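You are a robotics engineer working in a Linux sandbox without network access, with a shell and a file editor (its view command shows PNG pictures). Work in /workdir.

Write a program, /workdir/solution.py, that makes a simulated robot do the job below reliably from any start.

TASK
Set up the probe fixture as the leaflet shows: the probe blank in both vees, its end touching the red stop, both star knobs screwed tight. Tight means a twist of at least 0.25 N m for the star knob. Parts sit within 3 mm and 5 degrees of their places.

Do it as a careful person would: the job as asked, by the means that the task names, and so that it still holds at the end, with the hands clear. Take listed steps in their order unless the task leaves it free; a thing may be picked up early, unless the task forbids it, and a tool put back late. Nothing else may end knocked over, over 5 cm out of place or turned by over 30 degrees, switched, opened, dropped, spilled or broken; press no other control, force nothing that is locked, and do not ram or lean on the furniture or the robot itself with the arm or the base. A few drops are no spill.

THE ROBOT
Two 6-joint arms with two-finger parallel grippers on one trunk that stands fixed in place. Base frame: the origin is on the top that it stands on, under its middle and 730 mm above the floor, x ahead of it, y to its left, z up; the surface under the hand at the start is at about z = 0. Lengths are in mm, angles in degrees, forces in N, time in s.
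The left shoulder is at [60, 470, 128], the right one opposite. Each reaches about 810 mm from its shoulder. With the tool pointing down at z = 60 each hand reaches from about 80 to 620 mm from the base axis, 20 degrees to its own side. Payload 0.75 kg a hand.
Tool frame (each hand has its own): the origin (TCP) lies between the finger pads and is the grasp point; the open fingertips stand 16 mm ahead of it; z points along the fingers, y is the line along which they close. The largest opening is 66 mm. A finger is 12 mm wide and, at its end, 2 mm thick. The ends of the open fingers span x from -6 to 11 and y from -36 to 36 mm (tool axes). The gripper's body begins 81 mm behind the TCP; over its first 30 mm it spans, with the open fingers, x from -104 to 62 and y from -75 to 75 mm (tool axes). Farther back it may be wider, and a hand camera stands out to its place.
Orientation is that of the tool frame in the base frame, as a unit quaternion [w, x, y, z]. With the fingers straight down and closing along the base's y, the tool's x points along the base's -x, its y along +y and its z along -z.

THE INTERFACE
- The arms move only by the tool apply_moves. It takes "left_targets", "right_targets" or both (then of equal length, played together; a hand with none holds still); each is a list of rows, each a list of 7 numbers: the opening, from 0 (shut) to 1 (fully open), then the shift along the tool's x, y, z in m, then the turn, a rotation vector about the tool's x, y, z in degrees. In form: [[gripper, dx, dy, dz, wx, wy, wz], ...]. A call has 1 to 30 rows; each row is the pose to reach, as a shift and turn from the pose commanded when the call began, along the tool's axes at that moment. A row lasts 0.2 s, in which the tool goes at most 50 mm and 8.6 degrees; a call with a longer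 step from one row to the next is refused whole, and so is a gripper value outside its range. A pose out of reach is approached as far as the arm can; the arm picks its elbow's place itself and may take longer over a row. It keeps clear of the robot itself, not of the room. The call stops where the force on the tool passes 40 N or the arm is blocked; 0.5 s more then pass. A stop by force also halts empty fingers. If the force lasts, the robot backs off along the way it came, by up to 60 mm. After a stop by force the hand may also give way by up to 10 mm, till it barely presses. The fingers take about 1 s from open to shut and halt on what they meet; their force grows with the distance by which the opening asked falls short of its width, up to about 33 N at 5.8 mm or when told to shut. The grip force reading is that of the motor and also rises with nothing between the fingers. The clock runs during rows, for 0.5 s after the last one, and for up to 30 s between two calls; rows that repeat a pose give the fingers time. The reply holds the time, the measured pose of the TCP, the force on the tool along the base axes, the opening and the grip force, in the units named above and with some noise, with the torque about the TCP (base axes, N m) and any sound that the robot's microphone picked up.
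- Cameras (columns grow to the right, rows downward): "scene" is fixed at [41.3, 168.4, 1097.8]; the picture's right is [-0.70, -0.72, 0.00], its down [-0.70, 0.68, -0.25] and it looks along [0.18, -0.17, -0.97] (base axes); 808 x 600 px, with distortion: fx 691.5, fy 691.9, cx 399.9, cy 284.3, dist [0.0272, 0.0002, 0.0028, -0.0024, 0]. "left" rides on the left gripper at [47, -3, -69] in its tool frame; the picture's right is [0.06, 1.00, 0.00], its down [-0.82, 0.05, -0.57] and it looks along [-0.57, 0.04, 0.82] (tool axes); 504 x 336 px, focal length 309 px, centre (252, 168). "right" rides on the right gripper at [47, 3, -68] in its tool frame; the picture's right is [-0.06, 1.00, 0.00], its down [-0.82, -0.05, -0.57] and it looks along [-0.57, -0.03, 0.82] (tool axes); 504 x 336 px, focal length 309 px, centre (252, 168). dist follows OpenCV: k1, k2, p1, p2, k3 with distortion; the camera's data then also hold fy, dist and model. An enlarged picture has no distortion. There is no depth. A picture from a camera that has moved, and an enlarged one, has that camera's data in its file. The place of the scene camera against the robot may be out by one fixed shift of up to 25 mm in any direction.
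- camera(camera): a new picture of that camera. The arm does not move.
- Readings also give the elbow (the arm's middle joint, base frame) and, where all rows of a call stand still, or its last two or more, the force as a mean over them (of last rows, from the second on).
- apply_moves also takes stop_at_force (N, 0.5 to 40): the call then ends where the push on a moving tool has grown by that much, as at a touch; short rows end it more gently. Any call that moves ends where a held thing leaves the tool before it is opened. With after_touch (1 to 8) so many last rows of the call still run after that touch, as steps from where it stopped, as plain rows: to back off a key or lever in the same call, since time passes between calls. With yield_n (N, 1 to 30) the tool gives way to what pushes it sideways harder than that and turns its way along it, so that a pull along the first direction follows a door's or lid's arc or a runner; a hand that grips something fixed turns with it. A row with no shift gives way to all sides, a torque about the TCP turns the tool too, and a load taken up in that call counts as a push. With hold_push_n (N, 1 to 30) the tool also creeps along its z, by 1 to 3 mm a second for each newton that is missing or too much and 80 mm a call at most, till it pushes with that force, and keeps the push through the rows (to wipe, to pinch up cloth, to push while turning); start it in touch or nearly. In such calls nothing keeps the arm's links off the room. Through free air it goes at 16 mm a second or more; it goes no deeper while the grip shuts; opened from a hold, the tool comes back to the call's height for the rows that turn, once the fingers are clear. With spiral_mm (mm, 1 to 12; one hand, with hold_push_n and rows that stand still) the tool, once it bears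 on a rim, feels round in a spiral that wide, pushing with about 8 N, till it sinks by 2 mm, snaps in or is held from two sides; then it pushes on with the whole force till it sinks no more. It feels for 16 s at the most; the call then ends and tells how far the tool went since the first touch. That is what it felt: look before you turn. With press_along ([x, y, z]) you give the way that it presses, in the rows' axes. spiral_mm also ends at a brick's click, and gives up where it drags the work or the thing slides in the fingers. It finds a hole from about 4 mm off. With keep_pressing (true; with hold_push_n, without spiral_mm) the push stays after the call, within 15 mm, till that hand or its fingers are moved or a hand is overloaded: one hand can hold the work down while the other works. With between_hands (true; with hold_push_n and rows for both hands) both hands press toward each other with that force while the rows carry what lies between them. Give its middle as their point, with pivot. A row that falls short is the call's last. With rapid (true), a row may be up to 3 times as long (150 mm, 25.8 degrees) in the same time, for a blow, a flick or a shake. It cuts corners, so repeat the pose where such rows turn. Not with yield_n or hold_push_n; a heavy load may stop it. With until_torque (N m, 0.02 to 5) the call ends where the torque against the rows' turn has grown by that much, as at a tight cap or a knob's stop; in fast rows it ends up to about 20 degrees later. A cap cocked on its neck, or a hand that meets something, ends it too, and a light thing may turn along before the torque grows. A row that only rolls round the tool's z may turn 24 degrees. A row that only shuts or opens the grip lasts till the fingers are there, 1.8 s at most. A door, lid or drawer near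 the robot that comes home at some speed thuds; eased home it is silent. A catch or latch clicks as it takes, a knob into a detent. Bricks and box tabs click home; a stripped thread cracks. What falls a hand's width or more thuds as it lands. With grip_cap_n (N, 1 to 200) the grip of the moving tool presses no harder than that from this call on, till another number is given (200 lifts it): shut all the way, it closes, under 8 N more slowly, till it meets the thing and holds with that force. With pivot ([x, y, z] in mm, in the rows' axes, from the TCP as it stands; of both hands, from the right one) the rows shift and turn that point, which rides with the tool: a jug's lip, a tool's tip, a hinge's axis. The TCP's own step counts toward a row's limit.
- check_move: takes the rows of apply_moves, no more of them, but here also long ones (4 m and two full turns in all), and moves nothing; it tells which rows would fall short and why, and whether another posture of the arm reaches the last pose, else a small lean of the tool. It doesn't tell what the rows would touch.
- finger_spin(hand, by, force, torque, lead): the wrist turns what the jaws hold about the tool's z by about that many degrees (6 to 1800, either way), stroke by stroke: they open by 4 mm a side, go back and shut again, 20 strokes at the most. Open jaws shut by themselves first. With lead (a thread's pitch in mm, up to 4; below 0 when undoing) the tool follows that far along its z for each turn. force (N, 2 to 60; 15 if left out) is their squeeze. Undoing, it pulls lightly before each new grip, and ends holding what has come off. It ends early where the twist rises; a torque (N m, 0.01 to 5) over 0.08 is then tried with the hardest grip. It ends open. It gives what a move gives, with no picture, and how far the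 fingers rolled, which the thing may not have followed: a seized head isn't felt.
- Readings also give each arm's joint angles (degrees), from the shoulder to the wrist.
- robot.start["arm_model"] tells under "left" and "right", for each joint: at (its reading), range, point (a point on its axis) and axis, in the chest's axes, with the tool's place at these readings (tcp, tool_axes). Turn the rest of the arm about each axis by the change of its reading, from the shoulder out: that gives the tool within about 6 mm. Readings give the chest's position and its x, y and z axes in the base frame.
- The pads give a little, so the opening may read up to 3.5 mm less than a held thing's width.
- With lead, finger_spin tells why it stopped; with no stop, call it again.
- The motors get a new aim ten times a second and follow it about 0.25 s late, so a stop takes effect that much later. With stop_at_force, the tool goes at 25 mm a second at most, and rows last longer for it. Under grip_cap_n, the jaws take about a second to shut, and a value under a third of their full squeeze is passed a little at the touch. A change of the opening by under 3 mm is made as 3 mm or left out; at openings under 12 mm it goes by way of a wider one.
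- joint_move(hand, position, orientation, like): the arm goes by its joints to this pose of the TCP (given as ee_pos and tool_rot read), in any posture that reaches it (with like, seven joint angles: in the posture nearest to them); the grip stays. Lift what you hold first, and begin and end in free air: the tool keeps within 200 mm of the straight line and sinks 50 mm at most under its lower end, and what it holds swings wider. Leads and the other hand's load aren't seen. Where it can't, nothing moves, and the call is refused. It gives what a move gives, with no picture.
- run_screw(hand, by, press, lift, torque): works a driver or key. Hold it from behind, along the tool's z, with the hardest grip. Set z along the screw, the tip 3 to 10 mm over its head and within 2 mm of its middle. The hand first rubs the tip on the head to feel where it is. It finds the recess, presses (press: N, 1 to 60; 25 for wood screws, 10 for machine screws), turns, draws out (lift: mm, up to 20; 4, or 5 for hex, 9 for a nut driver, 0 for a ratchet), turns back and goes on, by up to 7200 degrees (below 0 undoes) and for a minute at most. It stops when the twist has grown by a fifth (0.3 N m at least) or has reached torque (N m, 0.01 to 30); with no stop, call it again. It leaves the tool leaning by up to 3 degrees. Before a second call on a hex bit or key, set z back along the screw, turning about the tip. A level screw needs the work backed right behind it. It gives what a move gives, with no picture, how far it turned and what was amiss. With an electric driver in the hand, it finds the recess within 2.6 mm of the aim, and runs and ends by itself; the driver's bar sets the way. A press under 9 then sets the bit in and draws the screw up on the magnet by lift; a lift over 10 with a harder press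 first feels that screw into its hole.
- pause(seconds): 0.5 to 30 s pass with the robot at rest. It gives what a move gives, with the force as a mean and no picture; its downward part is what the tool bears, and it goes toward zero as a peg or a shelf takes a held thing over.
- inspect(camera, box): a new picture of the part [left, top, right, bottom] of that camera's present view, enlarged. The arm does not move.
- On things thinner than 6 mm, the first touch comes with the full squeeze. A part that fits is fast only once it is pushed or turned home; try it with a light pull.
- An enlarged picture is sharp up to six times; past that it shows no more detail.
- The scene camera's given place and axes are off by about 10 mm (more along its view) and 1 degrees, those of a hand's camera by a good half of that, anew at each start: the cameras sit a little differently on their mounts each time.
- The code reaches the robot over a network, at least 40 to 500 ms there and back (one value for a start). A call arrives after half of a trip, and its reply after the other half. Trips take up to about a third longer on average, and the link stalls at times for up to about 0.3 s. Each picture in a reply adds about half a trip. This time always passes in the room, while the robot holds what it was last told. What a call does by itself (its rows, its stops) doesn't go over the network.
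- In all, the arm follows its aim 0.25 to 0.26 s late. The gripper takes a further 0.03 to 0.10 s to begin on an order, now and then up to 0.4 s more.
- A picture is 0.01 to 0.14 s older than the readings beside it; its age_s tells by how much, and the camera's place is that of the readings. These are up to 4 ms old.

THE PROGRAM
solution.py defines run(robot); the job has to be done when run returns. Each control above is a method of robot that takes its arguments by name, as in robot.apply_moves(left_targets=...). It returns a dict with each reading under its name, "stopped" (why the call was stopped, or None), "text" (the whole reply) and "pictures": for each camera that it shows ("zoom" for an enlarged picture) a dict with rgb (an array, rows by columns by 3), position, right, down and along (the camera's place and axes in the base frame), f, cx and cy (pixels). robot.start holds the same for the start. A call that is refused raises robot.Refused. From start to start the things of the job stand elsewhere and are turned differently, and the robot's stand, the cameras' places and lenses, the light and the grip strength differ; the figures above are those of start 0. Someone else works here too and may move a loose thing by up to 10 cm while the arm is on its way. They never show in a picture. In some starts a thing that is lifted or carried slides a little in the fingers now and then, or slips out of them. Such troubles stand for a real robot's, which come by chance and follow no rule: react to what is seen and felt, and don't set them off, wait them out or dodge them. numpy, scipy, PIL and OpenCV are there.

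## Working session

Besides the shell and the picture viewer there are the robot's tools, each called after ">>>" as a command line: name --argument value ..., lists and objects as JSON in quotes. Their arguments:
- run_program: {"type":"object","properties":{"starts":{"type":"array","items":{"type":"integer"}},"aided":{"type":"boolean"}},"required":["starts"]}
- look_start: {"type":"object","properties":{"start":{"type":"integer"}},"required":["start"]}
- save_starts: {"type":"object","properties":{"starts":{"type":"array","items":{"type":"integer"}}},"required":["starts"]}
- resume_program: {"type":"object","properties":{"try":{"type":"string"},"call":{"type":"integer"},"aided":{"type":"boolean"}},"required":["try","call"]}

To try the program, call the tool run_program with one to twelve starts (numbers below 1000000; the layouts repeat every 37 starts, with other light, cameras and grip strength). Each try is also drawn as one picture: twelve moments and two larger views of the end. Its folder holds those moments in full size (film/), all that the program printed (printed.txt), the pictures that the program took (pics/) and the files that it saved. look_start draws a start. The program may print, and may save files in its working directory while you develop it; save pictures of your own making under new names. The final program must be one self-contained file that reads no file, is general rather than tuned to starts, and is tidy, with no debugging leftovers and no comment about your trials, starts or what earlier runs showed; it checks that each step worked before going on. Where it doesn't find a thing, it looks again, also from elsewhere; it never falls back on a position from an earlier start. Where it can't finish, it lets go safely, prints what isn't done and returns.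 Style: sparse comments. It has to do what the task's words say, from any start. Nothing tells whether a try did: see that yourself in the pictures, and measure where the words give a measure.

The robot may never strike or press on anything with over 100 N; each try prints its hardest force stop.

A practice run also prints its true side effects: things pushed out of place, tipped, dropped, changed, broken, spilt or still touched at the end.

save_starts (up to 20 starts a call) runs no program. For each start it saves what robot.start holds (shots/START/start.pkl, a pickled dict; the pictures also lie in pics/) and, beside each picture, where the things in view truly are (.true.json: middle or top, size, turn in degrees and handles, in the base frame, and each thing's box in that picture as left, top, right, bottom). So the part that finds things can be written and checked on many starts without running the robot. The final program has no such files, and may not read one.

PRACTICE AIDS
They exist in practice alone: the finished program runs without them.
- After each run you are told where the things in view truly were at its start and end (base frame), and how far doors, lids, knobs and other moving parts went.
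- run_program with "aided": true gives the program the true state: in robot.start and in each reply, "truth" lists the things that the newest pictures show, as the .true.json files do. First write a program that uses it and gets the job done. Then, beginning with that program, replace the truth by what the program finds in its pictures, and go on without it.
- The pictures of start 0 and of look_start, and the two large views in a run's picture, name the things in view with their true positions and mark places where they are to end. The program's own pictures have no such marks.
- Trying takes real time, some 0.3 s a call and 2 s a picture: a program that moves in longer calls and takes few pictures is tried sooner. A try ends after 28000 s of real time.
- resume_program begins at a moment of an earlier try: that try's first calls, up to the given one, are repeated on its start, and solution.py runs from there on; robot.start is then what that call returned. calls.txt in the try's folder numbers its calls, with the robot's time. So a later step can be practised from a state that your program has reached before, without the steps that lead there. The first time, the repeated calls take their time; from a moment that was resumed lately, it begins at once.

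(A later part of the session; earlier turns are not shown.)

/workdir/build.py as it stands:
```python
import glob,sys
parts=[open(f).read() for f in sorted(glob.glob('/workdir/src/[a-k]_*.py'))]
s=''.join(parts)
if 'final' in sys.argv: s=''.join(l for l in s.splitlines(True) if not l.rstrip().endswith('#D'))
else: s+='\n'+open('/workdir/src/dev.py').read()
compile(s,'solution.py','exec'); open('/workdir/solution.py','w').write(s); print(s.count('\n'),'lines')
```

```bash
cd /workdir && ls && wc -l src/*.py && python build.py && python lint.py | grep -v "unused local"; ls runs | tail -20
```

```text
an_kf.py
an_move.py
an_move2.py
an_move3.py
build.py
cal1.py
common.py
det0.py
det1.py
det2.py
dims.py
dims2.py
ed.py
ev_cal.py
ev_gauge.py
ev_gauge0.py
fits.py
lint.py
logs.py
mk_gauge.py
mont.py
old
pics
plot.py
replay.py
replay_old.py
runs
shots
shots.py
show.py
solution.py
src
st_in.py
start0
state_at.py
t1.py
t_all.py
t_gap.py
t_knob.py
t_knob2.py
t_plan.py
tmp
tr.py
tr2.py
   132 src/a_base.py
   220 src/b_sight.py
   278 src/c_calib.py
   160 src/d_shapes.py
    41 src/dev.py
   132 src/e_parts.py
   296 src/f_terrain.py
   169 src/g_arm.py
   192 src/h_motion.py
   246 src/i_scene.py
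   402 src/j_job.py
    23 src/state.py
  2291 total
2269 lines
never read: ['__getattr__', 'better', 'call', 'cover', 'marks', 'shifts']
017_start28
017_start30
017_start32
017_start34
017_start36
017_start4
017_start9
018_start11
018_start16
018_start2
018_start22
018_start3
018_start30
018_start31
018_start32
018_start5
018_start6
018_start7
018_start8
019_start32
```

```bash
cd /workdir && cat src/j_job.py
```

```text
STOP_SHORT = 7.0
KNOB_PITCH, KNOB_TORQUE, KNOB_OPENING = 1.25, 0.4, 52.0
PINCH = FINGERTIP - 4 * UP


class Load:
    """A part in the fingers: its pose in tool axes, and the likeness by which the grasp was planned."""

    def __init__(self, part, T, likeness, width):
        self.part, self.kind, self.T, self.likeness, self.width = part, part.kind, T, likeness, width

    @property
    def holds(self):
        return inv(self.T @ self.likeness)[None], np.array([self.width]), np.zeros(1)


class Job(Scene):
    def gauge(self, arm):
        """Measures the part in the fingers, where it may have slid or turned."""
        load, shape, pose, terrain = arm.held, arm.held.kind.shape, arm.pose, self.terrain()

        def cover(eye, X):
            return terrain.hides(apply(pose, eye), apply(pose, X))

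        if arm.width < load.width - 5:
            raise Mishap(f"the {load.kind.name} left the fingers")
        view = arm.look(apply(pose @ load.T, shape.centre), min(2.2 * shape.radius + 10, 100))
        view.set_pose(arm.rig.mount)
        search, slides = Search(load.kind, [view]), np.array([(x, 0, z) for x in range(-6, 7) for z in range(-8, 9, 2)])
        poses = [fit_pose(shape, load.T, [view], (2, 1.2, 0.8, 0.5), information(0.7, 1.5, 0.7, 1.2, 0.4, 1.2), cover)]
        for angle in range(-28, 29, 4):
            trials = shifted([nudged(load.T, np.r_[0, angle, 0, 0, 0, 0], PINCH)] * len(slides), slides)
            merit = search.merit(*search.as_guesses(trials), 1.2) - 0.01 * np.linalg.norm(slides, axis=1)
            poses.append(fit_pose(shape, trials[merit.argmax()], [view], (1.5, 1, 0.6), information(0.7, 3, 0.7, 2, 0.4, 2), cover))
        shares, moves = np.array([support(shape, T, [view], cover)[0] for T in poses]), poses @ inv(load.T)
        doubts = [0.008 * np.linalg.norm(rotvec(D[:3, :3])) + 0.03 * np.linalg.norm(apply(D, PINCH) - PINCH) for D in moves]
        best = (shares - doubts - 0.04 * (np.arange(len(poses)) > 0)).argmax()
        log('  gauge', best, shares[[0, best, shares.argmax()]], apply(poses[best], load.kind.point) - apply(load.T, load.kind.point), rotvec(poses[best][:3, :3] @ load.T[:3, :3].T), 'w %.1f' % arm.width)  #D
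        note_fit(load.kind, poses[best], [view], terrain, load.T)  #D
        if shares[best] > 0.25:
            load.T = poses[best]
        elif arm.width < max(load.width - 4, 0.8):
            raise Mishap(f"the {load.kind.name} is not in the fingers")

    def come_near(self, arm, part, tool, offset):
        """Travels to an offset from a tool pose; a pose that proves out of reach is shunned for that part."""
        try:
            self.travel(arm, shifted(tool, offset))
            arm.check_reach(tool)
        except OutOfReach:
            part.shunned.append((arm, tool))
            raise

    def reach_for(self, arm, part, tool, width):
        """Brings the open fingers round a part."""
        kind, terrain, grasp, way = part.kind, self.terrain(part), inv(part.T) @ tool, way_out(arm, tool)
        arm.grip = min(opening_for(terrain, tool, width) / FULL_WIDTH, 1)
        self.come_near(arm, part, tool, 40 * way)
        views, part.views = part.views, []
        for height in (40, 14):
            views = views + [arm.look(part.centre, min(2 * kind.shape.radius + 20, 110))]
            T = fitted(kind, part.T, views, terrain)
            share = support(kind.shape, T, views[-1:], terrain.hides)[0]
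            log('  near', height, apply(T, kind.shape.centre) - part.centre, 'share %.2f' % share)  #D
            note_fit(kind, T, views, terrain, part.T)  #D
            if share < part.faintest and height == 40:
                part.faintest = 0.6 * share
                raise Mishap(f"the {kind.name} is no longer where it was")
            part.T, tool = T, T @ grasp
            if height == 40:
                arm.place(shifted(tool, 24 * way), pace=12)
                arm.place(shifted(tool, 14 * way))
        arm.place(shifted(tool, 5 * way), free=False)
        short = arm.place(tool, free=False)[2]
        log('  at grasp', apply(arm.pose, FINGERTIP) - apply(tool, FINGERTIP), 'opening %.0f' % (arm.grip * 66))  #D
        if abs(short) > 1.3:
            extra = np.clip(short, 0, 3)
            short = arm.place(shifted(tool, -extra * UP), free=False)[2] - extra
            log('  at grasp', apply(arm.pose, FINGERTIP) - apply(tool, FINGERTIP))  #D
        if short > 2.5:
            part.shunned.append((arm, tool))
            raise Mishap(f"the fingers met something beside the {kind.name}")

    def grip(self, arm, part, grasp, tool):
        kind, width = part.kind, part.kind.widths[grasp]
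        likeness = inv(part.T) @ tool @ inv(kind.grasps[grasp])
        self.reach_for(arm, part, tool, width)
        arm.open_to(0)
        T = inv(arm.pose) @ part.T
        pinch, across = apply(T @ likeness, kind.pinches[grasp]), (T @ likeness @ kind.grasps[grasp])[:3, 1]
        log('  shut w %.1f' % arm.width, 'off %.1f' % pinch[1], np.degrees(np.cross(across, [0, 1, 0])))  #D
        if not width - 5 < arm.width < width + 3:
            part.shunned.append((arm, tool))
            raise Mishap(f"the fingers did not close on the {kind.name} as they should")
        arm.hold(Load(part, nudged(T, np.r_[np.degrees(np.cross(across, [0, 1, 0])), 0, -pinch[1], 0], pinch), likeness, width))

    def fetch(self, part, goal):
        """Picks a part up for its way to a goal; returns the arm and where to take the part next."""
        for _ in range(6):
            arm, grasp, tool, target = plan_transfer(self.arms, self.terrain(part), self.mat, part, goal)
            try:
                self.grip(arm, part, grasp, tool)
            except OutOfReach:
                part.shunned.append((arm, tool))
                if part.views:
                    continue
                raise
            part.favour = 1
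            arm.slide(shifted(arm.pose, 50 * (UP if self.bare.under(part.centre, 6) else way_out(arm, arm.pose))), 12)
            self.gauge(arm)
            return arm, target
        raise Mishap(f"the {part.kind.name} is out of reach")

    def release(self, arm):
        """Opens just wide enough and draws the fingers up."""
        load = arm.held
        load.part.T = arm.pose @ load.T
        arm.hold(None)
        arm.open_to(opening_for(self.terrain(load.part), arm.pose, load.width))
        arm.slide(shifted(arm.pose, 45 * way_out(arm, arm.pose)), 12)

    def hover(self, arm, goal, rise):
        """Carries the load to above a goal; returns the likeness of the goal that suits the arm."""
        load = arm.held
        for _ in range(3):
            station = Station([arm], self.terrain(), load.part, goal, load.holds)
            if np.isfinite(station.costs[0, 0]):
                with contextlib.suppress(OutOfReach):
                    self.come_near(arm, load.part, station.tools[0, 0], rise * UP)
                    return inv(goal) @ station.tools[0, 0] @ load.T
        raise Mishap(f"the {load.kind.name} cannot be put down as it is held")

    def set_down(self, arm, goal):
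        """Puts the load on the mat; one that may roll is let go without being pressed down."""
        goal, kind = goal @ self.hover(arm, goal, 25), arm.held.kind
        self.gauge(arm)
        tool, point = shifted(goal, (1 if kind.rolls(goal) else -0.4) * UP) @ inv(arm.held.T), apply(arm.held.T, kind.shape.centre)
        for height in (12, 4):
            arm.place(shifted(tool, height * UP), point)
        short = arm.place(tool, point, 3, False)[2]
        log('  set down', short, arm.reply[arm.side + '_ft_force'])  #D
        if short > 1.5:
            arm.place(shifted(tool, -min(short - 0.7, 2.5) * UP), point, 3, False)
            log('  set down', apply(arm.pose, point) - apply(tool, point), arm.reply[arm.side + '_ft_force'])  #D
        self.release(arm)

    def line_up(self, arm, seat):
        """Hovers over a seat with the load and the plate freshly measured; returns the load's pose when home."""
        load = arm.held
        likeness, before = self.hover(arm, self.plate.T @ seat, load.kind.entry + 20), load.T
        self.gauge(arm)
        if not self.check_plate(arm, arm.look()) or np.linalg.norm(rotvec(load.T[:3, :3] @ before[:3, :3].T)) > 4:
            likeness = self.hover(arm, self.plate.T @ seat, load.kind.entry + 20)
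            self.gauge(arm)
        return self.plate.T @ seat @ likeness

    def engage(self, arm, goal):
        """Lowers the load a little way onto its mate; tells whether it went in."""
        load, kind = arm.held, arm.held.kind
        tool, point = goal @ inv(load.T), apply(load.T, kind.point)
        for _ in range(3):
            arm.place(shifted(tool, (kind.entry + 10) * UP), point)
            error = arm.place(shifted(tool, (kind.entry + 3) * UP), point)
            log('  over', error)  #D
            if np.hypot(*error[:2]) < 1:
                break
        for extra in (0, 2):
            error = arm.place(shifted(tool, (max(kind.entry - 4, 0) - extra) * UP), point, 3, False)
            log('  in', error - extra * UP, arm.reply[arm.side + '_ft_force'])  #D
            if error[2] - extra < 2:
                return np.hypot(*error[:2]) < 2.5
        return False

    def lower(self, arm, goal):
        """Lowers the engaged load home, with a slight twist where it sticks; tells whether it is in far enough to let go."""
        load, kind = arm.held, arm.held.kind
        point = apply(load.T, kind.point)
        for turn in (0, 2.5, -2.5, 5, -5):
            tool = nudged(goal, np.r_[turn * UP, 0, 0, 0], apply(goal, kind.point)) @ inv(load.T)
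            for height in (10, 5, -1):
                if apply(arm.pose, point)[2] - apply(tool, point)[2] > height + 2.5 or height < 0:
                    error = arm.place(shifted(tool, height * UP), point, 5, False)
                    log('  down', turn, height, error, arm.reply[arm.side + '_ft_force'])  #D
                    if error[2] > 2.8:
                        break
            if error[2] <= 2.8:
                break
            arm.place(shifted(arm.pose, 3 * UP), point, 3, False)
        self.gauge(arm)
        return (apply(arm.pose @ load.T, kind.point) - apply(goal, kind.point))[2] < max(kind.entry - 6, 3.5)

    def insert(self, arm, seat):
        """Carries the load to its seat and leaves it there; after some misses it is tried a little to the sides."""
        for offset in [np.zeros(3)] * 3 + [1.3 * heading(a) for a in (0, 120, 240)]:
            goal = shifted(self.line_up(arm, seat), offset)
            if self.engage(arm, goal) and self.lower(arm, goal):
                if arm.held.kind is BLANK:
                    self.push_to_stop(arm)
                return self.release(arm)
            log('  missed')  #D
            arm.slide(shifted(arm.pose, (goal - arm.pose @ arm.held.T)[2, 3] * UP + (arm.held.kind.entry + 12) * UP), 8, False)
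        raise Mishap(f"the {arm.held.kind.name} would not go in")

    def push_to_stop(self, arm):
        """Slides the held blank along the vees; tells whether the hand was held back."""
        start, way = arm.pose, self.plate.T[:3, 0]
        for length in range(4, 23, 3):
            behind = -arm.place(shifted(start, length * way + 0.3 * UP), pace=2, free=False) @ way
            log('  pushed', length, '%.1f' % behind, arm.reply[arm.side + '_ft_force'])  #D
            if behind > 3.5:
                return True
        return False

    def measure_seated(self, arm, part, seat):
        """Looks at a part on its mate; returns how far it is from sitting right, or infinity if it is not there."""
        kind, terrain, span = part.kind, self.terrain(part), min(2 * part.kind.shape.radius + 25, 110)
        goal = self.plate.T @ seat
        goal = goal @ min(kind.likenesses, key=lambda L: np.linalg.norm(goal @ L - part.T))
        views, part.views = [arm.look(apply(goal, kind.shape.centre), span)], []
        for _ in range(2):
            views += self.circle(arm, apply(goal, kind.shape.centre), 140, 1, span, views)
            spins = spun(42)[:6] if kind is KNOB else [frame()]
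            trials = [shifted(goal @ L, height * UP) for height in np.arange(0, kind.entry + 10 * (kind is KNOB) + 1, 2.0) for L in spins]
            trials.sort(key=lambda T: -support(kind.shape, T, views, terrain.hides)[0])
            trials = [fit_pose(kind.shape, T, views, (1.5, 1, 0.6), information(1, 1, 3, 1, 1, 1.5), terrain.hides) for T in trials[:5] + [goal]]
            shares = [support(kind.shape, T, views, terrain.hides)[0] for T in trials]
            T = trials[int(np.argmax(shares))]
            off, tilt = apply(T, kind.point) - apply(goal, kind.point), np.linalg.norm(rotvec(T[:3, :3] @ goal[:3, :3].T)[:2])
            log('  seated', kind.name, off, 'tilt %.1f' % tilt, np.array(shares))  #D
            note_fit(kind, T, views, terrain, goal)  #D
            if max(shares) > 0.35:
                part.T, part.views = T, views
                return max(off[2], np.hypot(*off[:2]) - 1.5 - 4 * (kind is BLANK), tilt - 2.5)
        return np.inf

    def install(self, kind, seat):
        """Brings a loose part to a seat, or a step nearer to it; returns the part once it sits there."""
        part = self.locate(kind)
        aim = shifted(seat, [-STOP_SHORT * (kind is BLANK), 0, 0])
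        goal = self.plate.T @ aim
        arm, target = self.fetch(part, goal)
        if target is not goal:
            return self.set_down(arm, target)
        self.insert(arm, aim)
        if self.measure_seated(arm, part, seat) < (4 if kind is KNOB else 1.8):
            part.seat, part.views, part.shunned = seat, [], []
            return part

    def seated(self, kind):
        return [part for part in self.parts if part.kind is kind and part.seat is not None]

    def gap_to_stop(self, blank):
        """Measures the blank's end where it shows against the red of the stop."""
        (stop,), line = self.seated(STOP), self.plate.T @ blank.seat
        point = apply(line, [0, 0, BLANK_LENGTH])
        views = self.circle(self.nearest_arm(point), point, 130, 2, 36, facing=line[:3, 2])
        stop.T = fit_pose(STOP.shape, stop.T, views, (1, 0.6, 0.4), information(0.5, 0.5, 1, 1, 1, 0.5), self.terrain(stop).hides)
        line = fit_pose(BLANK.shape, line, views, (1, 0.6, 0.4), information(0.1, 0.1, 0.1, 0.7, 0.7, 0.3), self.terrain(blank).hides)
        gaps = []
        for view in views:
            axis = apply(line, np.arange(BLANK_LENGTH - 12, BLANK_LENGTH + 3, 0.1)[:, None] * UP)
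            across = unit(np.cross(view.eye - point, line[:3, 2]))
            strip = axis + 2 * np.cross(line[:3, 2], across) + np.linspace(-0.7, 0.7, 5)[:, None, None] * across
            red = is_red(view.tones(view.project(strip))).mean(0)
            end = axis[np.argmin(np.cumsum(red - 0.5))]
            gaps.append(np.linalg.norm((end - apply(stop.T, [0, 0, 33]))[:2]) - STOP_RADIUS - BLANK_CHAMFER)
        log('gap', np.array(gaps), [round(float(unit(point - view.eye) @ line[:3, 2]), 2) for view in views])  #D
        note_fit(BLANK, line, views, self.bare, stop.T)  #D
        return np.mean(gaps)

    def butt(self, blank):
        """Tells whether the blank's end touches the stop, after a push if it is not seen to."""
        if abs(self.gap_to_stop(blank)) < 0.8:
            return True
        station = Station(self.arms, self.terrain(blank), blank, blank.T, BLANK.holds())
        a, grasp = np.unravel_index(station.costs.argmin(), station.costs.shape)
        if not np.isfinite(station.costs[a, grasp]):
            return False
        arm = self.arms[a]
        blank.views = self.circle(arm, blank.centre, 140, 1, 70)
        self.grip(arm, blank, grasp, station.tools[a, grasp])
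        try:
            return self.push_to_stop(arm)
        finally:
            self.release(arm)

    def spinning_pose(self, knob):
        """The arm that suits best, its pose round the knob at the start of a stroke, and that stroke's length."""
        terrain, rolls, choices = self.terrain(knob), np.arange(-150, 151, 15), []
        middle = apply(self.plate.T @ knob.seat, (KNOB_SEAT - THREAD_START + 11) * UP)
        for arm in self.arms:
            for lean in (0, 2, 4, 6):
                R = tool_axes(azimuth(middle - arm.chain.shoulder), lean)
                tools = np.array([frame(R @ rot(roll * UP), middle - FINGERTIP[2] * R[:, 2]) for roll in rolls])
                costs = posture_cost(arm, tools) + crowding_cost(terrain, tools, np.full(len(rolls), KNOB_OPENING))
                costs += lean + 2 * sum(other is arm for other, _ in knob.shunned)
                for free, in ndimage.find_objects(ndimage.label(np.isfinite(costs))[0]):
                    if np.ptp(rolls[free]) >= 60:
                        choices.append((costs[free].mean() + 900 / np.ptp(rolls[free]), arm, tools[free][0], np.ptp(rolls[free])))
        if not choices:
            raise Unfinished("a star knob is out of reach for turning")
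        return min(choices, key=lambda choice: choice[0])[1:]

    def screw(self, arm, tool, stroke):
        """Turns the knob stroke by stroke, slowly once it resists; tells whether it stood against the full twist."""
        left, firm = 1.3 * 360 * (THREAD_START - KNOB_SEAT) / KNOB_PITCH, False
        while left > 0:
            error = arm.place(tool, FINGERTIP[2] * UP, free=False)
            start = arm.q[5]
            arm.open_to(0)
            log('  stroke', error, 'w %.1f' % arm.width, arm.reply[arm.side + '_ft_torque'], arm.reply[arm.side + '_ft_force'])  #D
            if error[2] > 6 or not 34 < arm.width < 43:
                raise Mishap("the fingers did not close round the star knob")
            stop = arm.roll(60, 2.5, until_torque=KNOB_TORQUE) if firm else arm.roll(stroke, 12, until_torque=KNOB_TORQUE / 2)
            turned = arm.q[5] - start
            log('    turned %.0f' % turned, firm, stop, arm.reply[arm.side + '_ft_torque'], arm.reply[arm.side + '_ft_force'], apply(arm.pose, FINGERTIP[2] * UP) - apply(tool, FINGERTIP[2] * UP))  #D
            arm.open_to(KNOB_OPENING)
            if stop:
                arm.rebase()
            if arm.roll(start - arm.q[5]):
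                arm.rebase()
                raise Mishap("the hand met something beside the star knob")
            if stop and firm:
                return True
            left, firm = left - max(turned, 60), bool(stop)
        return False

    def tighten(self, knob):
        arm, tool, stroke = self.spinning_pose(knob)
        log('tighten', arm.side, stroke, arm.rig.rough_joints(tool))  #D
        arm.grip, above = KNOB_OPENING / FULL_WIDTH, raised(arm, tool, apply(tool, FINGERTIP)[2] + 42)
        self.come_near(arm, knob, tool, (above - tool)[:3, 3])
        if not self.check_plate(arm, arm.look()):
            return False
        arm.slide(shifted(tool, 6 * UP), 8, False)
        tight = self.screw(arm, tool, stroke)
        arm.slide(above, 12)
        return self.measure_seated(arm, knob, shifted(knob.seat, (KNOB_SEAT - THREAD_START) * UP)) < 1.5 and tight

    def recover(self, arm):
        """Sets down what the arm still holds and lifts it clear."""
        for _ in range(3):
            with contextlib.suppress(Mishap):
                load = arm.held
                if load and arm.width > max(load.width - 5, 0.8):
                    arm.slide(shifted(arm.pose, 35 * UP), 10, False)
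                    self.gauge(arm)
                    stations = relay_stations([arm], self.terrain(), self.mat, load.part, load.holds)
                    stations.append(Station([arm], self.terrain(), load.part, load.part.T, load.holds, 12))
                    self.set_down(arm, min(stations, key=lambda station: station.costs[0, 0] + station.toll).T)
                break
        if arm.held:
            part, T = arm.held.part, arm.pose @ arm.held.T
            part.T = shifted(T, (self.bare.floor[self.bare.cells(T[:3, 3])] - part.kind.lowest(T)) * UP)
            arm.hold(None)
        with contextlib.suppress(Mishap):
            if arm.grip == 0:
                arm.open_to(arm.width + 12)
            if apply(arm.pose, FINGERTIP)[2] < 100:
                arm.slide(shifted(arm.pose, 40 * way_out(arm, arm.pose)), 12, False)

    def persist(self, tries, step, *details):
        """Repeats a step until it has worked; after a mishap the hand is freed and things are looked at anew."""
        trouble = "the step did not work"
        for _ in range(tries):
            try:
                if result := step(*details):
                    return result
            except (Mishap, self.arms[0].robot.Refused) as mishap:
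                log('MISHAP', mishap)  #D
                trouble = str(mishap)
                for part in self.parts:
                    part.views = []
                if self.busy:
                    self.recover(self.busy)
        raise Unfinished(trouble)


def run(robot):
    robot = Rec(robot)  #D
    job = Job(robot)
    left = [f"{kind.name} {k + 1} of {len(kind.seats)}" for kind in STEPS for k in range(len(kind.seats))]
    try:
        job.survey()
        for kind in STEPS:
            if kind in (STRAP, KNOB):
                job.persist(4, job.butt, *job.seated(BLANK))
            for seat in kind.seats:
                part = job.persist(16, job.install, kind, seat)
                if kind is KNOB:
                    job.persist(6, job.tighten, part)
                left.pop(0)
        print("The probe fixture is set up.")
    except (Unfinished, Mishap, robot.Refused) as reason:
        print(f"Stopped: {reason}. Not done: {', '.join(left)}.")
    for arm in job.arms:
        with contextlib.suppress(Mishap, robot.Refused):
            job.recover(arm)
            job.park(arm)
    finish()  #D
```

```bash
cd /workdir && cat src/a_base.py src/b_sight.py src/dev.py
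```

```text
import contextlib
import copy
import functools
import time  #D

import cv2
import numpy as np
from scipy import ndimage
from scipy.spatial.transform import Rotation

UP = np.array([0.0, 0.0, 1.0])


def unit(v):
    v = np.asarray(v, float)
    return v / np.linalg.norm(v)


def rot(v):
    """Matrix of a rotation vector in degrees."""
    return cv2.Rodrigues(np.radians(np.asarray(v, float)))[0]


def rotvec(R):
    return Rotation.from_matrix(R).as_rotvec(degrees=True)


def frame(R=None, p=(0, 0, 0)):
    T = np.eye(4)
    if R is not None:
        T[:3, :3] = R
    T[:3, 3] = p
    return T


def inv(T):
    return frame(T[:3, :3].T, -T[:3, :3].T @ T[:3, 3])


def nudged(T, d, about):
    """A pose turned about a point by d[:3] and shifted by d[3:]."""
    R = rot(d[:3])
    return frame(R, about - R @ about + d[3:]) @ T


def apply(T, pts):
    return np.asarray(pts, float) @ T[:3, :3].T + T[:3, 3]


def shifted(T, d):
    T = np.array(T)
    T[..., :3, 3] += d
    return T


def heading(deg):
    return np.array([np.cos(np.radians(deg)), np.sin(np.radians(deg)), 0.0])


def azimuth(v):
    return np.degrees(np.arctan2(v[1], v[0]))


def wrap(a):
    return (a + 180) % 360 - 180


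def angle_between(a, b):
    return np.degrees(np.arccos(np.clip(unit(a) @ unit(b), -1, 1)))


def tool_axes(yaw, lean=0.0):
    """Fingers down with the camera looking toward yaw; lean swings the fingertips that way."""
    return rot([0, 0, yaw]) @ rot([0, 180 - lean, 0])


class Chain:
    """Kinematics of one arm: waist, shoulder, elbow, forearm roll, wrist pitch, wrist roll."""

    def __init__(self, model, chest):
        keep = [0, 1, 3, 4, 5, 6]
        pts = np.array(model["point"])[keep]
        self.shoulder = pts[1] + chest
        self.upper = np.linalg.norm(pts[2] - pts[1])
        self.fore = np.linalg.norm(pts[4] - pts[2])
        self.hand = np.linalg.norm(np.array(model["tcp"]) - pts[4])
        self.range = np.array(model["range"])[keep] + [4, -4]
        d, out = pts[2] - pts[1], heading(azimuth(pts[4] - pts[1]))
        self.crook = np.degrees(np.arctan2(d @ out, d[2])) - model["at"][1]

    def links(self, q):
        """Joint origins, joint axes and the tool frame."""
        Rw = rot([0, 0, q[0]])
        side = Rw[:, 1]
        elbow = self.shoulder + Rw @ rot([0, q[1] + self.crook, 0]) @ UP * self.upper
        Rf = Rw @ rot([0, q[1] + q[2], 0])
        wrist = elbow + Rf[:, 2] * self.fore
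        Rr = Rf @ rot([0, 0, q[3]])
        Rt = Rr @ rot([0, q[4], 0]) @ rot([0, 0, q[5]])
        origins = np.array([self.shoulder, self.shoulder, elbow, wrist, wrist, wrist])
        axes = np.array([UP, side, side, Rf[:, 2], Rr[:, 1], Rt[:, 2]])
        return origins, axes, frame(Rt, wrist + Rt[:, 2] * self.hand)

    def forward(self, q):
        return self.links(q)[2]

    def inverse(self, T):
        """Elbow-up joint angles of one pose or many; out of reach the arm is stretched."""
        w = T[..., :3, 3] - T[..., :3, 2] * self.hand - self.shoulder
        c = np.clip(((w * w).sum(-1) - self.upper ** 2 - self.fore ** 2) / (2 * self.upper * self.fore), -1, 1)
        waist, bend = np.arctan2(w[..., 1], w[..., 0]), np.arccos(c)
        lean = np.arctan2(np.hypot(w[..., 0], w[..., 1]), w[..., 2]) - np.arctan2(self.fore * np.sin(bend), self.upper + self.fore * c)
        cw, sw, cp, sp = np.cos(waist), np.sin(waist), np.cos(lean + bend), np.sin(lean + bend)
        M = np.stack([cp * cw, cp * sw, -sp, -sw, cw, 0 * cw, sp * cw, sp * sw, cp], -1).reshape(*np.shape(c), 3, 3) @ T[..., :3, :3]
        q = np.stack([waist, lean, bend, np.arctan2(M[..., 1, 2], M[..., 0, 2]), np.arccos(np.clip(M[..., 2, 2], -1, 1)),
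                      np.arctan2(M[..., 2, 1], -M[..., 2, 0])], -1)
        return np.degrees(q) + [0, -self.crook, self.crook, 0, 0, 0]

    def margin(self, q):
        """Degrees to the nearest joint limit or singular posture."""
        limits = np.minimum(q - self.range[:, 0], self.range[:, 1] - q).min(-1)
        return np.minimum.reduce([limits, q[..., 2] - self.crook - 14, q[..., 4] - 12, 100 - np.abs(q[..., 3])])

    def overhang(self, q):
        """How far the upper arm swings out past the room that a wall beside the robot, with what hangs on it, may leave."""
        out, waist = self.upper * np.sin(np.radians(q[..., 1])), np.radians(q[..., 0])
        return out * np.sin(waist) * np.sign(self.shoulder[1]) - np.interp(out * np.cos(waist), [-110, -45], [15, 72])


def read_pose(reply, side):
    w, x, y, z = reply[side + "_tool_rot"]
    return frame(Rotation.from_quat([x, y, z, w]).as_matrix(), reply[side + "_ee_pos"])


LIGHT = np.log(np.arange(256, dtype=np.float32) + 6)
LENS, GRAIN, CANNY = 309.0, 1.5, 35
FINGER_EDGES = [((16.4, 19.5, -24), (8.5, 1.7, 15.5), 3), ((8.4, 1.2, 16), (8.4, 0.3, 16), 0.5),
                ((7.7, 0, 16), (-0.9, 0, 16), 1.5), ((-1.6, 0, 15.5), (-17.8, 4.5, -29), 3)]
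FINGER_SHADE = [(x, y, z) for x0, x1, y0, y1, z in ((-2, 9, -0.4, 2, 16.5), (-11.5, 14.3, 2.1, 14, -10), (-22, 20.5, 5, 28, -40), (-36, 38, 6, 64, -62))
                for x in (x0, x1) for y in (y0, y1)]


def ramp(x, lo, hi):
    return np.clip((x - lo) / (hi - lo), 0, 1)


def tones(rgb):
    """Log brightness, redness and blueness."""
    c = LIGHT[rgb]
    return np.stack([c.mean(-1), c[..., 0] - c[..., 1], c[..., 2] - c[..., 1]], -1)


def remap(image, uv, how=cv2.INTER_LINEAR, outside=None):
    flat = np.asarray(uv, np.float32).reshape(-1, 2)
    grid = np.concatenate([flat, np.zeros((-len(flat) % 512 or 512, 2), np.float32)]).reshape(-1, 512, 2)
    border = cv2.BORDER_REPLICATE if outside is None else cv2.BORDER_CONSTANT
    out = cv2.remap(image, grid, None, how, borderMode=border, borderValue=outside or 0)
    return out.reshape(-1, *image.shape[2:])[:len(flat)].reshape(np.shape(uv)[:-1] + image.shape[2:])


def contrast(d):
    """Size of colour differences, with hue weighted over brightness."""
    return np.sqrt(d.mean(-1) ** 2 + 4 * (d[..., 0] - d[..., 1]) ** 2 + 2 * (d[..., 2] - d[..., 1]) ** 2)


def oddness(rgb):
    """How much each pixel stands out from its wider surroundings."""
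    usual = cv2.resize(cv2.medianBlur(np.ascontiguousarray(rgb[::2, ::2]), 51), rgb.shape[1::-1])
    return ramp(contrast(LIGHT[rgb] - LIGHT[usual]), 0.1, 0.3)


def lens_frame(picture):
    axes = np.array([picture["right"], picture["down"], picture["along"]]).T
    return frame(Rotation.from_matrix(axes).as_matrix(), picture["position"])


class View:
    """A hand camera's picture, with its pose as the arm's calibration gives it."""

    def __init__(self, rig, picture, width, load=None):
        self.rig, self.width, self.load = rig, width, load
        self.rgb = cv2.GaussianBlur(np.ascontiguousarray(picture["rgb"][..., :3]), (3, 3), 0.6)
        self.f, self.centre = picture["f"], np.array([picture["cx"], picture["cy"]]) - 0.5
        self.lens, self.gaps, self.owners = lens_frame(picture), None, None
        rows = self.rgb[:self.rgb.shape[0] // 6 * 6].reshape(-1, 6, *self.rgb.shape[1:])[:, :3].mean(1)
        self.grain = np.median(contrast(rows[:, 2::3] - rows[:, :-2:3]))
        self.n = _R and _R.n  #D
        self.refresh()

    @property
    def q(self):
        return self.rig.joints_at(self.lens)

    def refresh(self):
        self.set_pose(self.rig.camera_pose(self.q))
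        self.hidden = np.zeros(self.rgb.shape[:2], np.uint8)
        for side in (-1, 1):
            X = finger_points(FINGER_SHADE, self.width, side)
            self.hide(X[:12])
            self.hide(X[8:])
        if self.load is not None:
            self.hide(np.concatenate([self.load + 1.5 * heading(a) for a in (0, 90, 180, 270)]))

    def hide(self, X):
        """Masks a thing that rides with the tool."""
        c = apply(inv(self.rig.mount), X)
        uv = c[:, :2] / np.maximum(c[:, 2:], 3) * self.f + self.centre
        cv2.fillConvexPoly(self.hidden, cv2.convexHull(np.round(uv).astype(np.int32)), 1)

    def set_pose(self, T):
        self.T, self.eye = T, T[:3, 3]

    def project(self, X):
        c = (X - self.eye) @ self.T[:3, :3]
        return c[..., :2] / np.maximum(c[..., 2:], 1) * self.f + self.centre

    def scale(self, point):
        """Pixels to the millimetre at a point."""
        return self.f / max((point - self.eye) @ self.T[:3, 2], 1)

    def clear(self, uv):
        return remap(self.hidden, uv, cv2.INTER_NEAREST, 1) == 0

    def tones(self, uv):
        return tones(remap(self.rgb, uv)) - self.rig.mat

    def normals(self, X, tangent):
        """Image points, and image normals that point to the tangent's right as the camera sees it."""
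        uv = self.project(X)
        d = self.project(X + 0.1 * tangent) - uv
        d /= np.linalg.norm(d, axis=-1, keepdims=True) + 1e-9
        return uv, np.stack([-d[..., 1], d[..., 0]], -1)

    def slopes(self, X, normal, about):
        """How far each point moves along its image normal for a turn (degrees) about a point and for a shift."""
        c = (X - self.eye) @ self.T[:3, :3]
        g = np.column_stack([normal, -(normal * c[:, :2]).sum(1) / c[:, 2]]) * (self.f / c[:, 2:]) @ self.T[:3, :3].T
        return np.hstack([np.radians(np.cross(X - about, g)), g])

    def edge_gaps(self):
        """For eight directions of the normal, each pixel's distance to such an edge, in eighths of a pixel."""
        if self.gaps is None:
            c = np.log(self.rgb.astype(np.float32) + 20)
            t = np.stack([c.mean(-1), 2 * (c[..., 0] - c[..., 1]), 1.4 * (c[..., 2] - c[..., 1])], -1)
            gx, gy = (cv2.Sobel(t, cv2.CV_32F, *d, scale=0.25) for d in ((1, 0), (0, 1)))
            xx, yy, xy = (gx * gx).sum(-1), (gy * gy).sum(-1), (gx * gy).sum(-1)
            size, way = np.sqrt(np.hypot(xx - yy, 2 * xy)), np.arctan2(2 * xy, xx - yy) / 2
            size = 1000 * np.maximum(size - GRAIN * self.grain * np.exp(-t[..., 0]), 0)
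            edge = cv2.Canny((size * np.cos(way)).astype(np.int16), (size * np.sin(way)).astype(np.int16), CANNY, 2 * CANNY, L2gradient=True) > 0
            edge &= self.hidden == 0
            along = [edge & (np.cos(2 * way - k * np.pi / 4) > 0.68) for k in range(8)]
            self.gaps = np.array([8 * np.minimum(cv2.distanceTransform(np.uint8(~e), cv2.DIST_L2, 3), 31.9) for e in along], np.uint8)
        return self.gaps

    def profiles(self, uv, normal, offsets):
        line = uv[:, None] + normal[:, None] * offsets[:, None]
        along = np.stack([normal[:, 1], -normal[:, 0]], -1)[:, None]
        rgb = remap(self.rgb, np.stack([line - 1.3 * along, line, line + 1.3 * along])).astype(np.float32).mean(0)
        return rgb, self.clear(line)

    def find_edges(self, uv, normal, reach, rise=None, masked=True):
        """Offset along the normal and strength of the best edge; rise weights the change of tones if its sense is known."""
        step = max(0.5, reach / 12)
        k = max(1, round(1 / step))
        n = int(reach / step) + k + 1
        offsets = np.arange(-n, n + 1) * step
        rgb, clear = self.profiles(uv, normal, offsets)
        if not masked:
            clear = np.ones_like(clear)
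        d = rgb[:, 2 * k:] - rgb[:, :-2 * k]
        d *= np.maximum(1 - GRAIN * self.grain / (contrast(d) + 1e-6), 0)[..., None] / (ndimage.uniform_filter1d(rgb, 6 * k + 1, 1)[:, k:-k] + 14)
        e = contrast(d)
        if rise is not None:
            signed = (np.stack([d.mean(-1), d[..., 0] - d[..., 1], d[..., 2] - d[..., 1]], -1) * rise[:, None]).sum(-1)
            e = np.where(np.abs(rise).sum(1)[:, None] > 0, np.maximum(signed, 0), e)
        offsets = offsets[k:-k]
        a, b, c = e[:, :-2], e[:, 1:-1], e[:, 2:]
        peaks = (b >= a) & (b > c) & clear[:, :-2 * k - 2] & clear[:, 2 * k + 2:]
        j = (peaks * np.sqrt(np.minimum(b, 0.6)) * np.exp(-(offsets[1:-1] / reach) ** 2)).argmax(1)
        i = np.arange(len(j))
        a, b, c = a[i, j], b[i, j], c[i, j]
        found = peaks[i, j]
        return offsets[j + 1] + found * step / 2 * (a - c) / np.minimum(a - 2 * b + c, -1e-6), b * found


def is_mat(t):
    return ramp(t[..., 1], 0.16, 0.07) * ramp(t[..., 2], 0.32, 0.2)


def is_wood(t):
    return ramp(t[..., 1], 0.22, 0.34) * ramp(t[..., 1], 1.0, 0.8) * ramp(t[..., 2], -0.06, -0.18)


def is_grey(t):
    return ramp(t[..., 1], 0.07, 0.16) * ramp(t[..., 1], 0.6, 0.45) * ramp(t[..., 2], -0.18, -0.06) * ramp(t[..., 2], 0.5, 0.35)


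def is_steel(t):
    return ramp(t[..., 1], 0.06, 0.12) * ramp(t[..., 1], 0.42, 0.3) * ramp(t[..., 2], -0.12, -0.02) * ramp(t[..., 2], 0.38, 0.28) * ramp(t[..., 0], 3.7, 4.2)


def is_polished(t):
    return is_steel(t) * (0.3 + 0.7 * ramp(t[..., 0], 4.25, 4.8))


def is_black(t):
    return np.maximum(ramp(t[..., 0], 4.1, 3.6), is_steel(t) * ramp(t[..., 0], 5.0, 4.5)) * ramp(t[..., 1], 0.8, 0.6)


def is_red(t):
    return ramp(t[..., 1], 0.55, 0.85)


def is_brass(t):
    return ramp(t[..., 2] + t[..., 1] / 2, -0.14, -0.3) * ramp(t[..., 0], 3.5, 4.0)


def is_blue(t):
    return ramp(t[..., 2] - t[..., 1], 0.12, 0.3)


def is_paper(t):
    return ramp(t[..., 0], 4.7, 5.0) * is_grey(t)


def segment(a, b, spacing):
    a, b = np.asarray(a, float), np.asarray(b, float)
    n = max(2, round(np.linalg.norm(b - a) / spacing))
    return a + (b - a) * ((np.arange(n) + 0.5) / n)[:, None], np.tile(unit(b - a), (n, 1))


def circle(centre, radius, n):
    a = (np.arange(n) + 0.5) * 2 * np.pi / n
    out = np.column_stack([np.cos(a), np.sin(a), np.zeros(n)])
    return centre + radius * out, np.cross(UP, out)


def joined(pieces):
    return tuple(np.concatenate(column) for column in zip(*pieces))


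def finger_points(points, width, side):
    return (np.asarray(points, float) + [0, width / 2, 0]) * [1, side, 1]


def finger_outline(width):
    pieces = []
    for side in (-1, 1):
        for a, b, spacing in FINGER_EDGES:
            X, t = segment(*finger_points([a, b], width, side), spacing)
            pieces.append((X, t * side))
    return joined(pieces)
import pickle as _pk, sys as _sys
np.set_printoptions(suppress=True,linewidth=250,precision=2)
_R=None
class Rec:
    def __init__(s, robot):
        global _R; _R=s
        s.r=robot; s.start=robot.start; s.Refused=robot.Refused; s.n=0; s.t=0; s.truth={}; s.mis=[]
        s.f=open('log.pkl','wb'); s.txt=open('log.txt','w'); s.put('start',{},robot.start)
    def put(s,name,kw,r):
        s.t=r.get('time_s',s.t)
        for t in r.get('truth',[]): s.truth[t['name'],tuple(t['centre'])]=(s.n,t)
        d={k:v for k,v in r.items() if k not in('pictures','truth')}
        d['true']=[(t['name'],t['centre'],t.get('tilt'),t.get('yaw')) for t in r.get('truth',[])] if r.get('pictures') else []
        d['pictures']={c:{a:(cv2.imencode('.png',b)[1] if a=='rgb' else b) for a,b in p.items()} for c,p in r.get('pictures',{}).items()}
        _pk.dump((s.n,name,kw,d),s.f); s.f.flush()
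        if r.get('sound') or 'sound' in r.get('text',''): log('SOUND',[l for l in r['text'].split('\n') if 'sound' in l])
    def __getattr__(s,name):
        def call(**kw):
            s.n+=1
            r=getattr(s.r,name)(**kw); s.put(name,kw,r); return r
        return call
def note(name,**kw):
    if _R: _pk.dump((_R.n,'note:'+name,kw,{}),_R.f)
def log(*a):
    if not _R: return print(*a)
    print('%d|%.0f'%(_R.n,_R.t),*a,file=_R.txt,flush=True)
    if a[0]=='MISHAP': _R.mis.append('%d %s'%(_R.n,str(a[1])[:60]))
def note_fit(kind,T,views,terrain,prior):
    import zlib
    note('fit',where=_sys._getframe(1).f_code.co_name,kind=kind.name,T=T,prior=prior,
         views=[dict(n=v.n,T=v.T,mat=v.rig.mat,hidden=zlib.compress(np.packbits(v.hidden).tobytes(),1)) for v in views],
         height=zlib.compress(terrain.height.tobytes(),1),floor=zlib.compress(terrain.floor.tobytes(),1))
def truth_gap(scene,part):
    pl=[t for n,t in _R.truth.values() if t['name']=='tooling plate'] if _R else []
    if not pl: return ''
    G=scene.plate.T@inv(frame(rot([0,0,pl[-1]['yaw']]),[*pl[-1]['centre'][:2],0]))
    d=[np.linalg.norm(apply(G,t['centre'])-part.centre) for n,t in _R.truth.values() if part.kind.name.split()[-1] in t['name']]
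    return 'T%.0f'%min(d or [999])
def finish():
    import resource
    print('t %.0f cpu %.0f MB %d'%(_R.t,time.process_time(),resource.getrusage(0).ru_maxrss/1024),_R.mis[:6])
```

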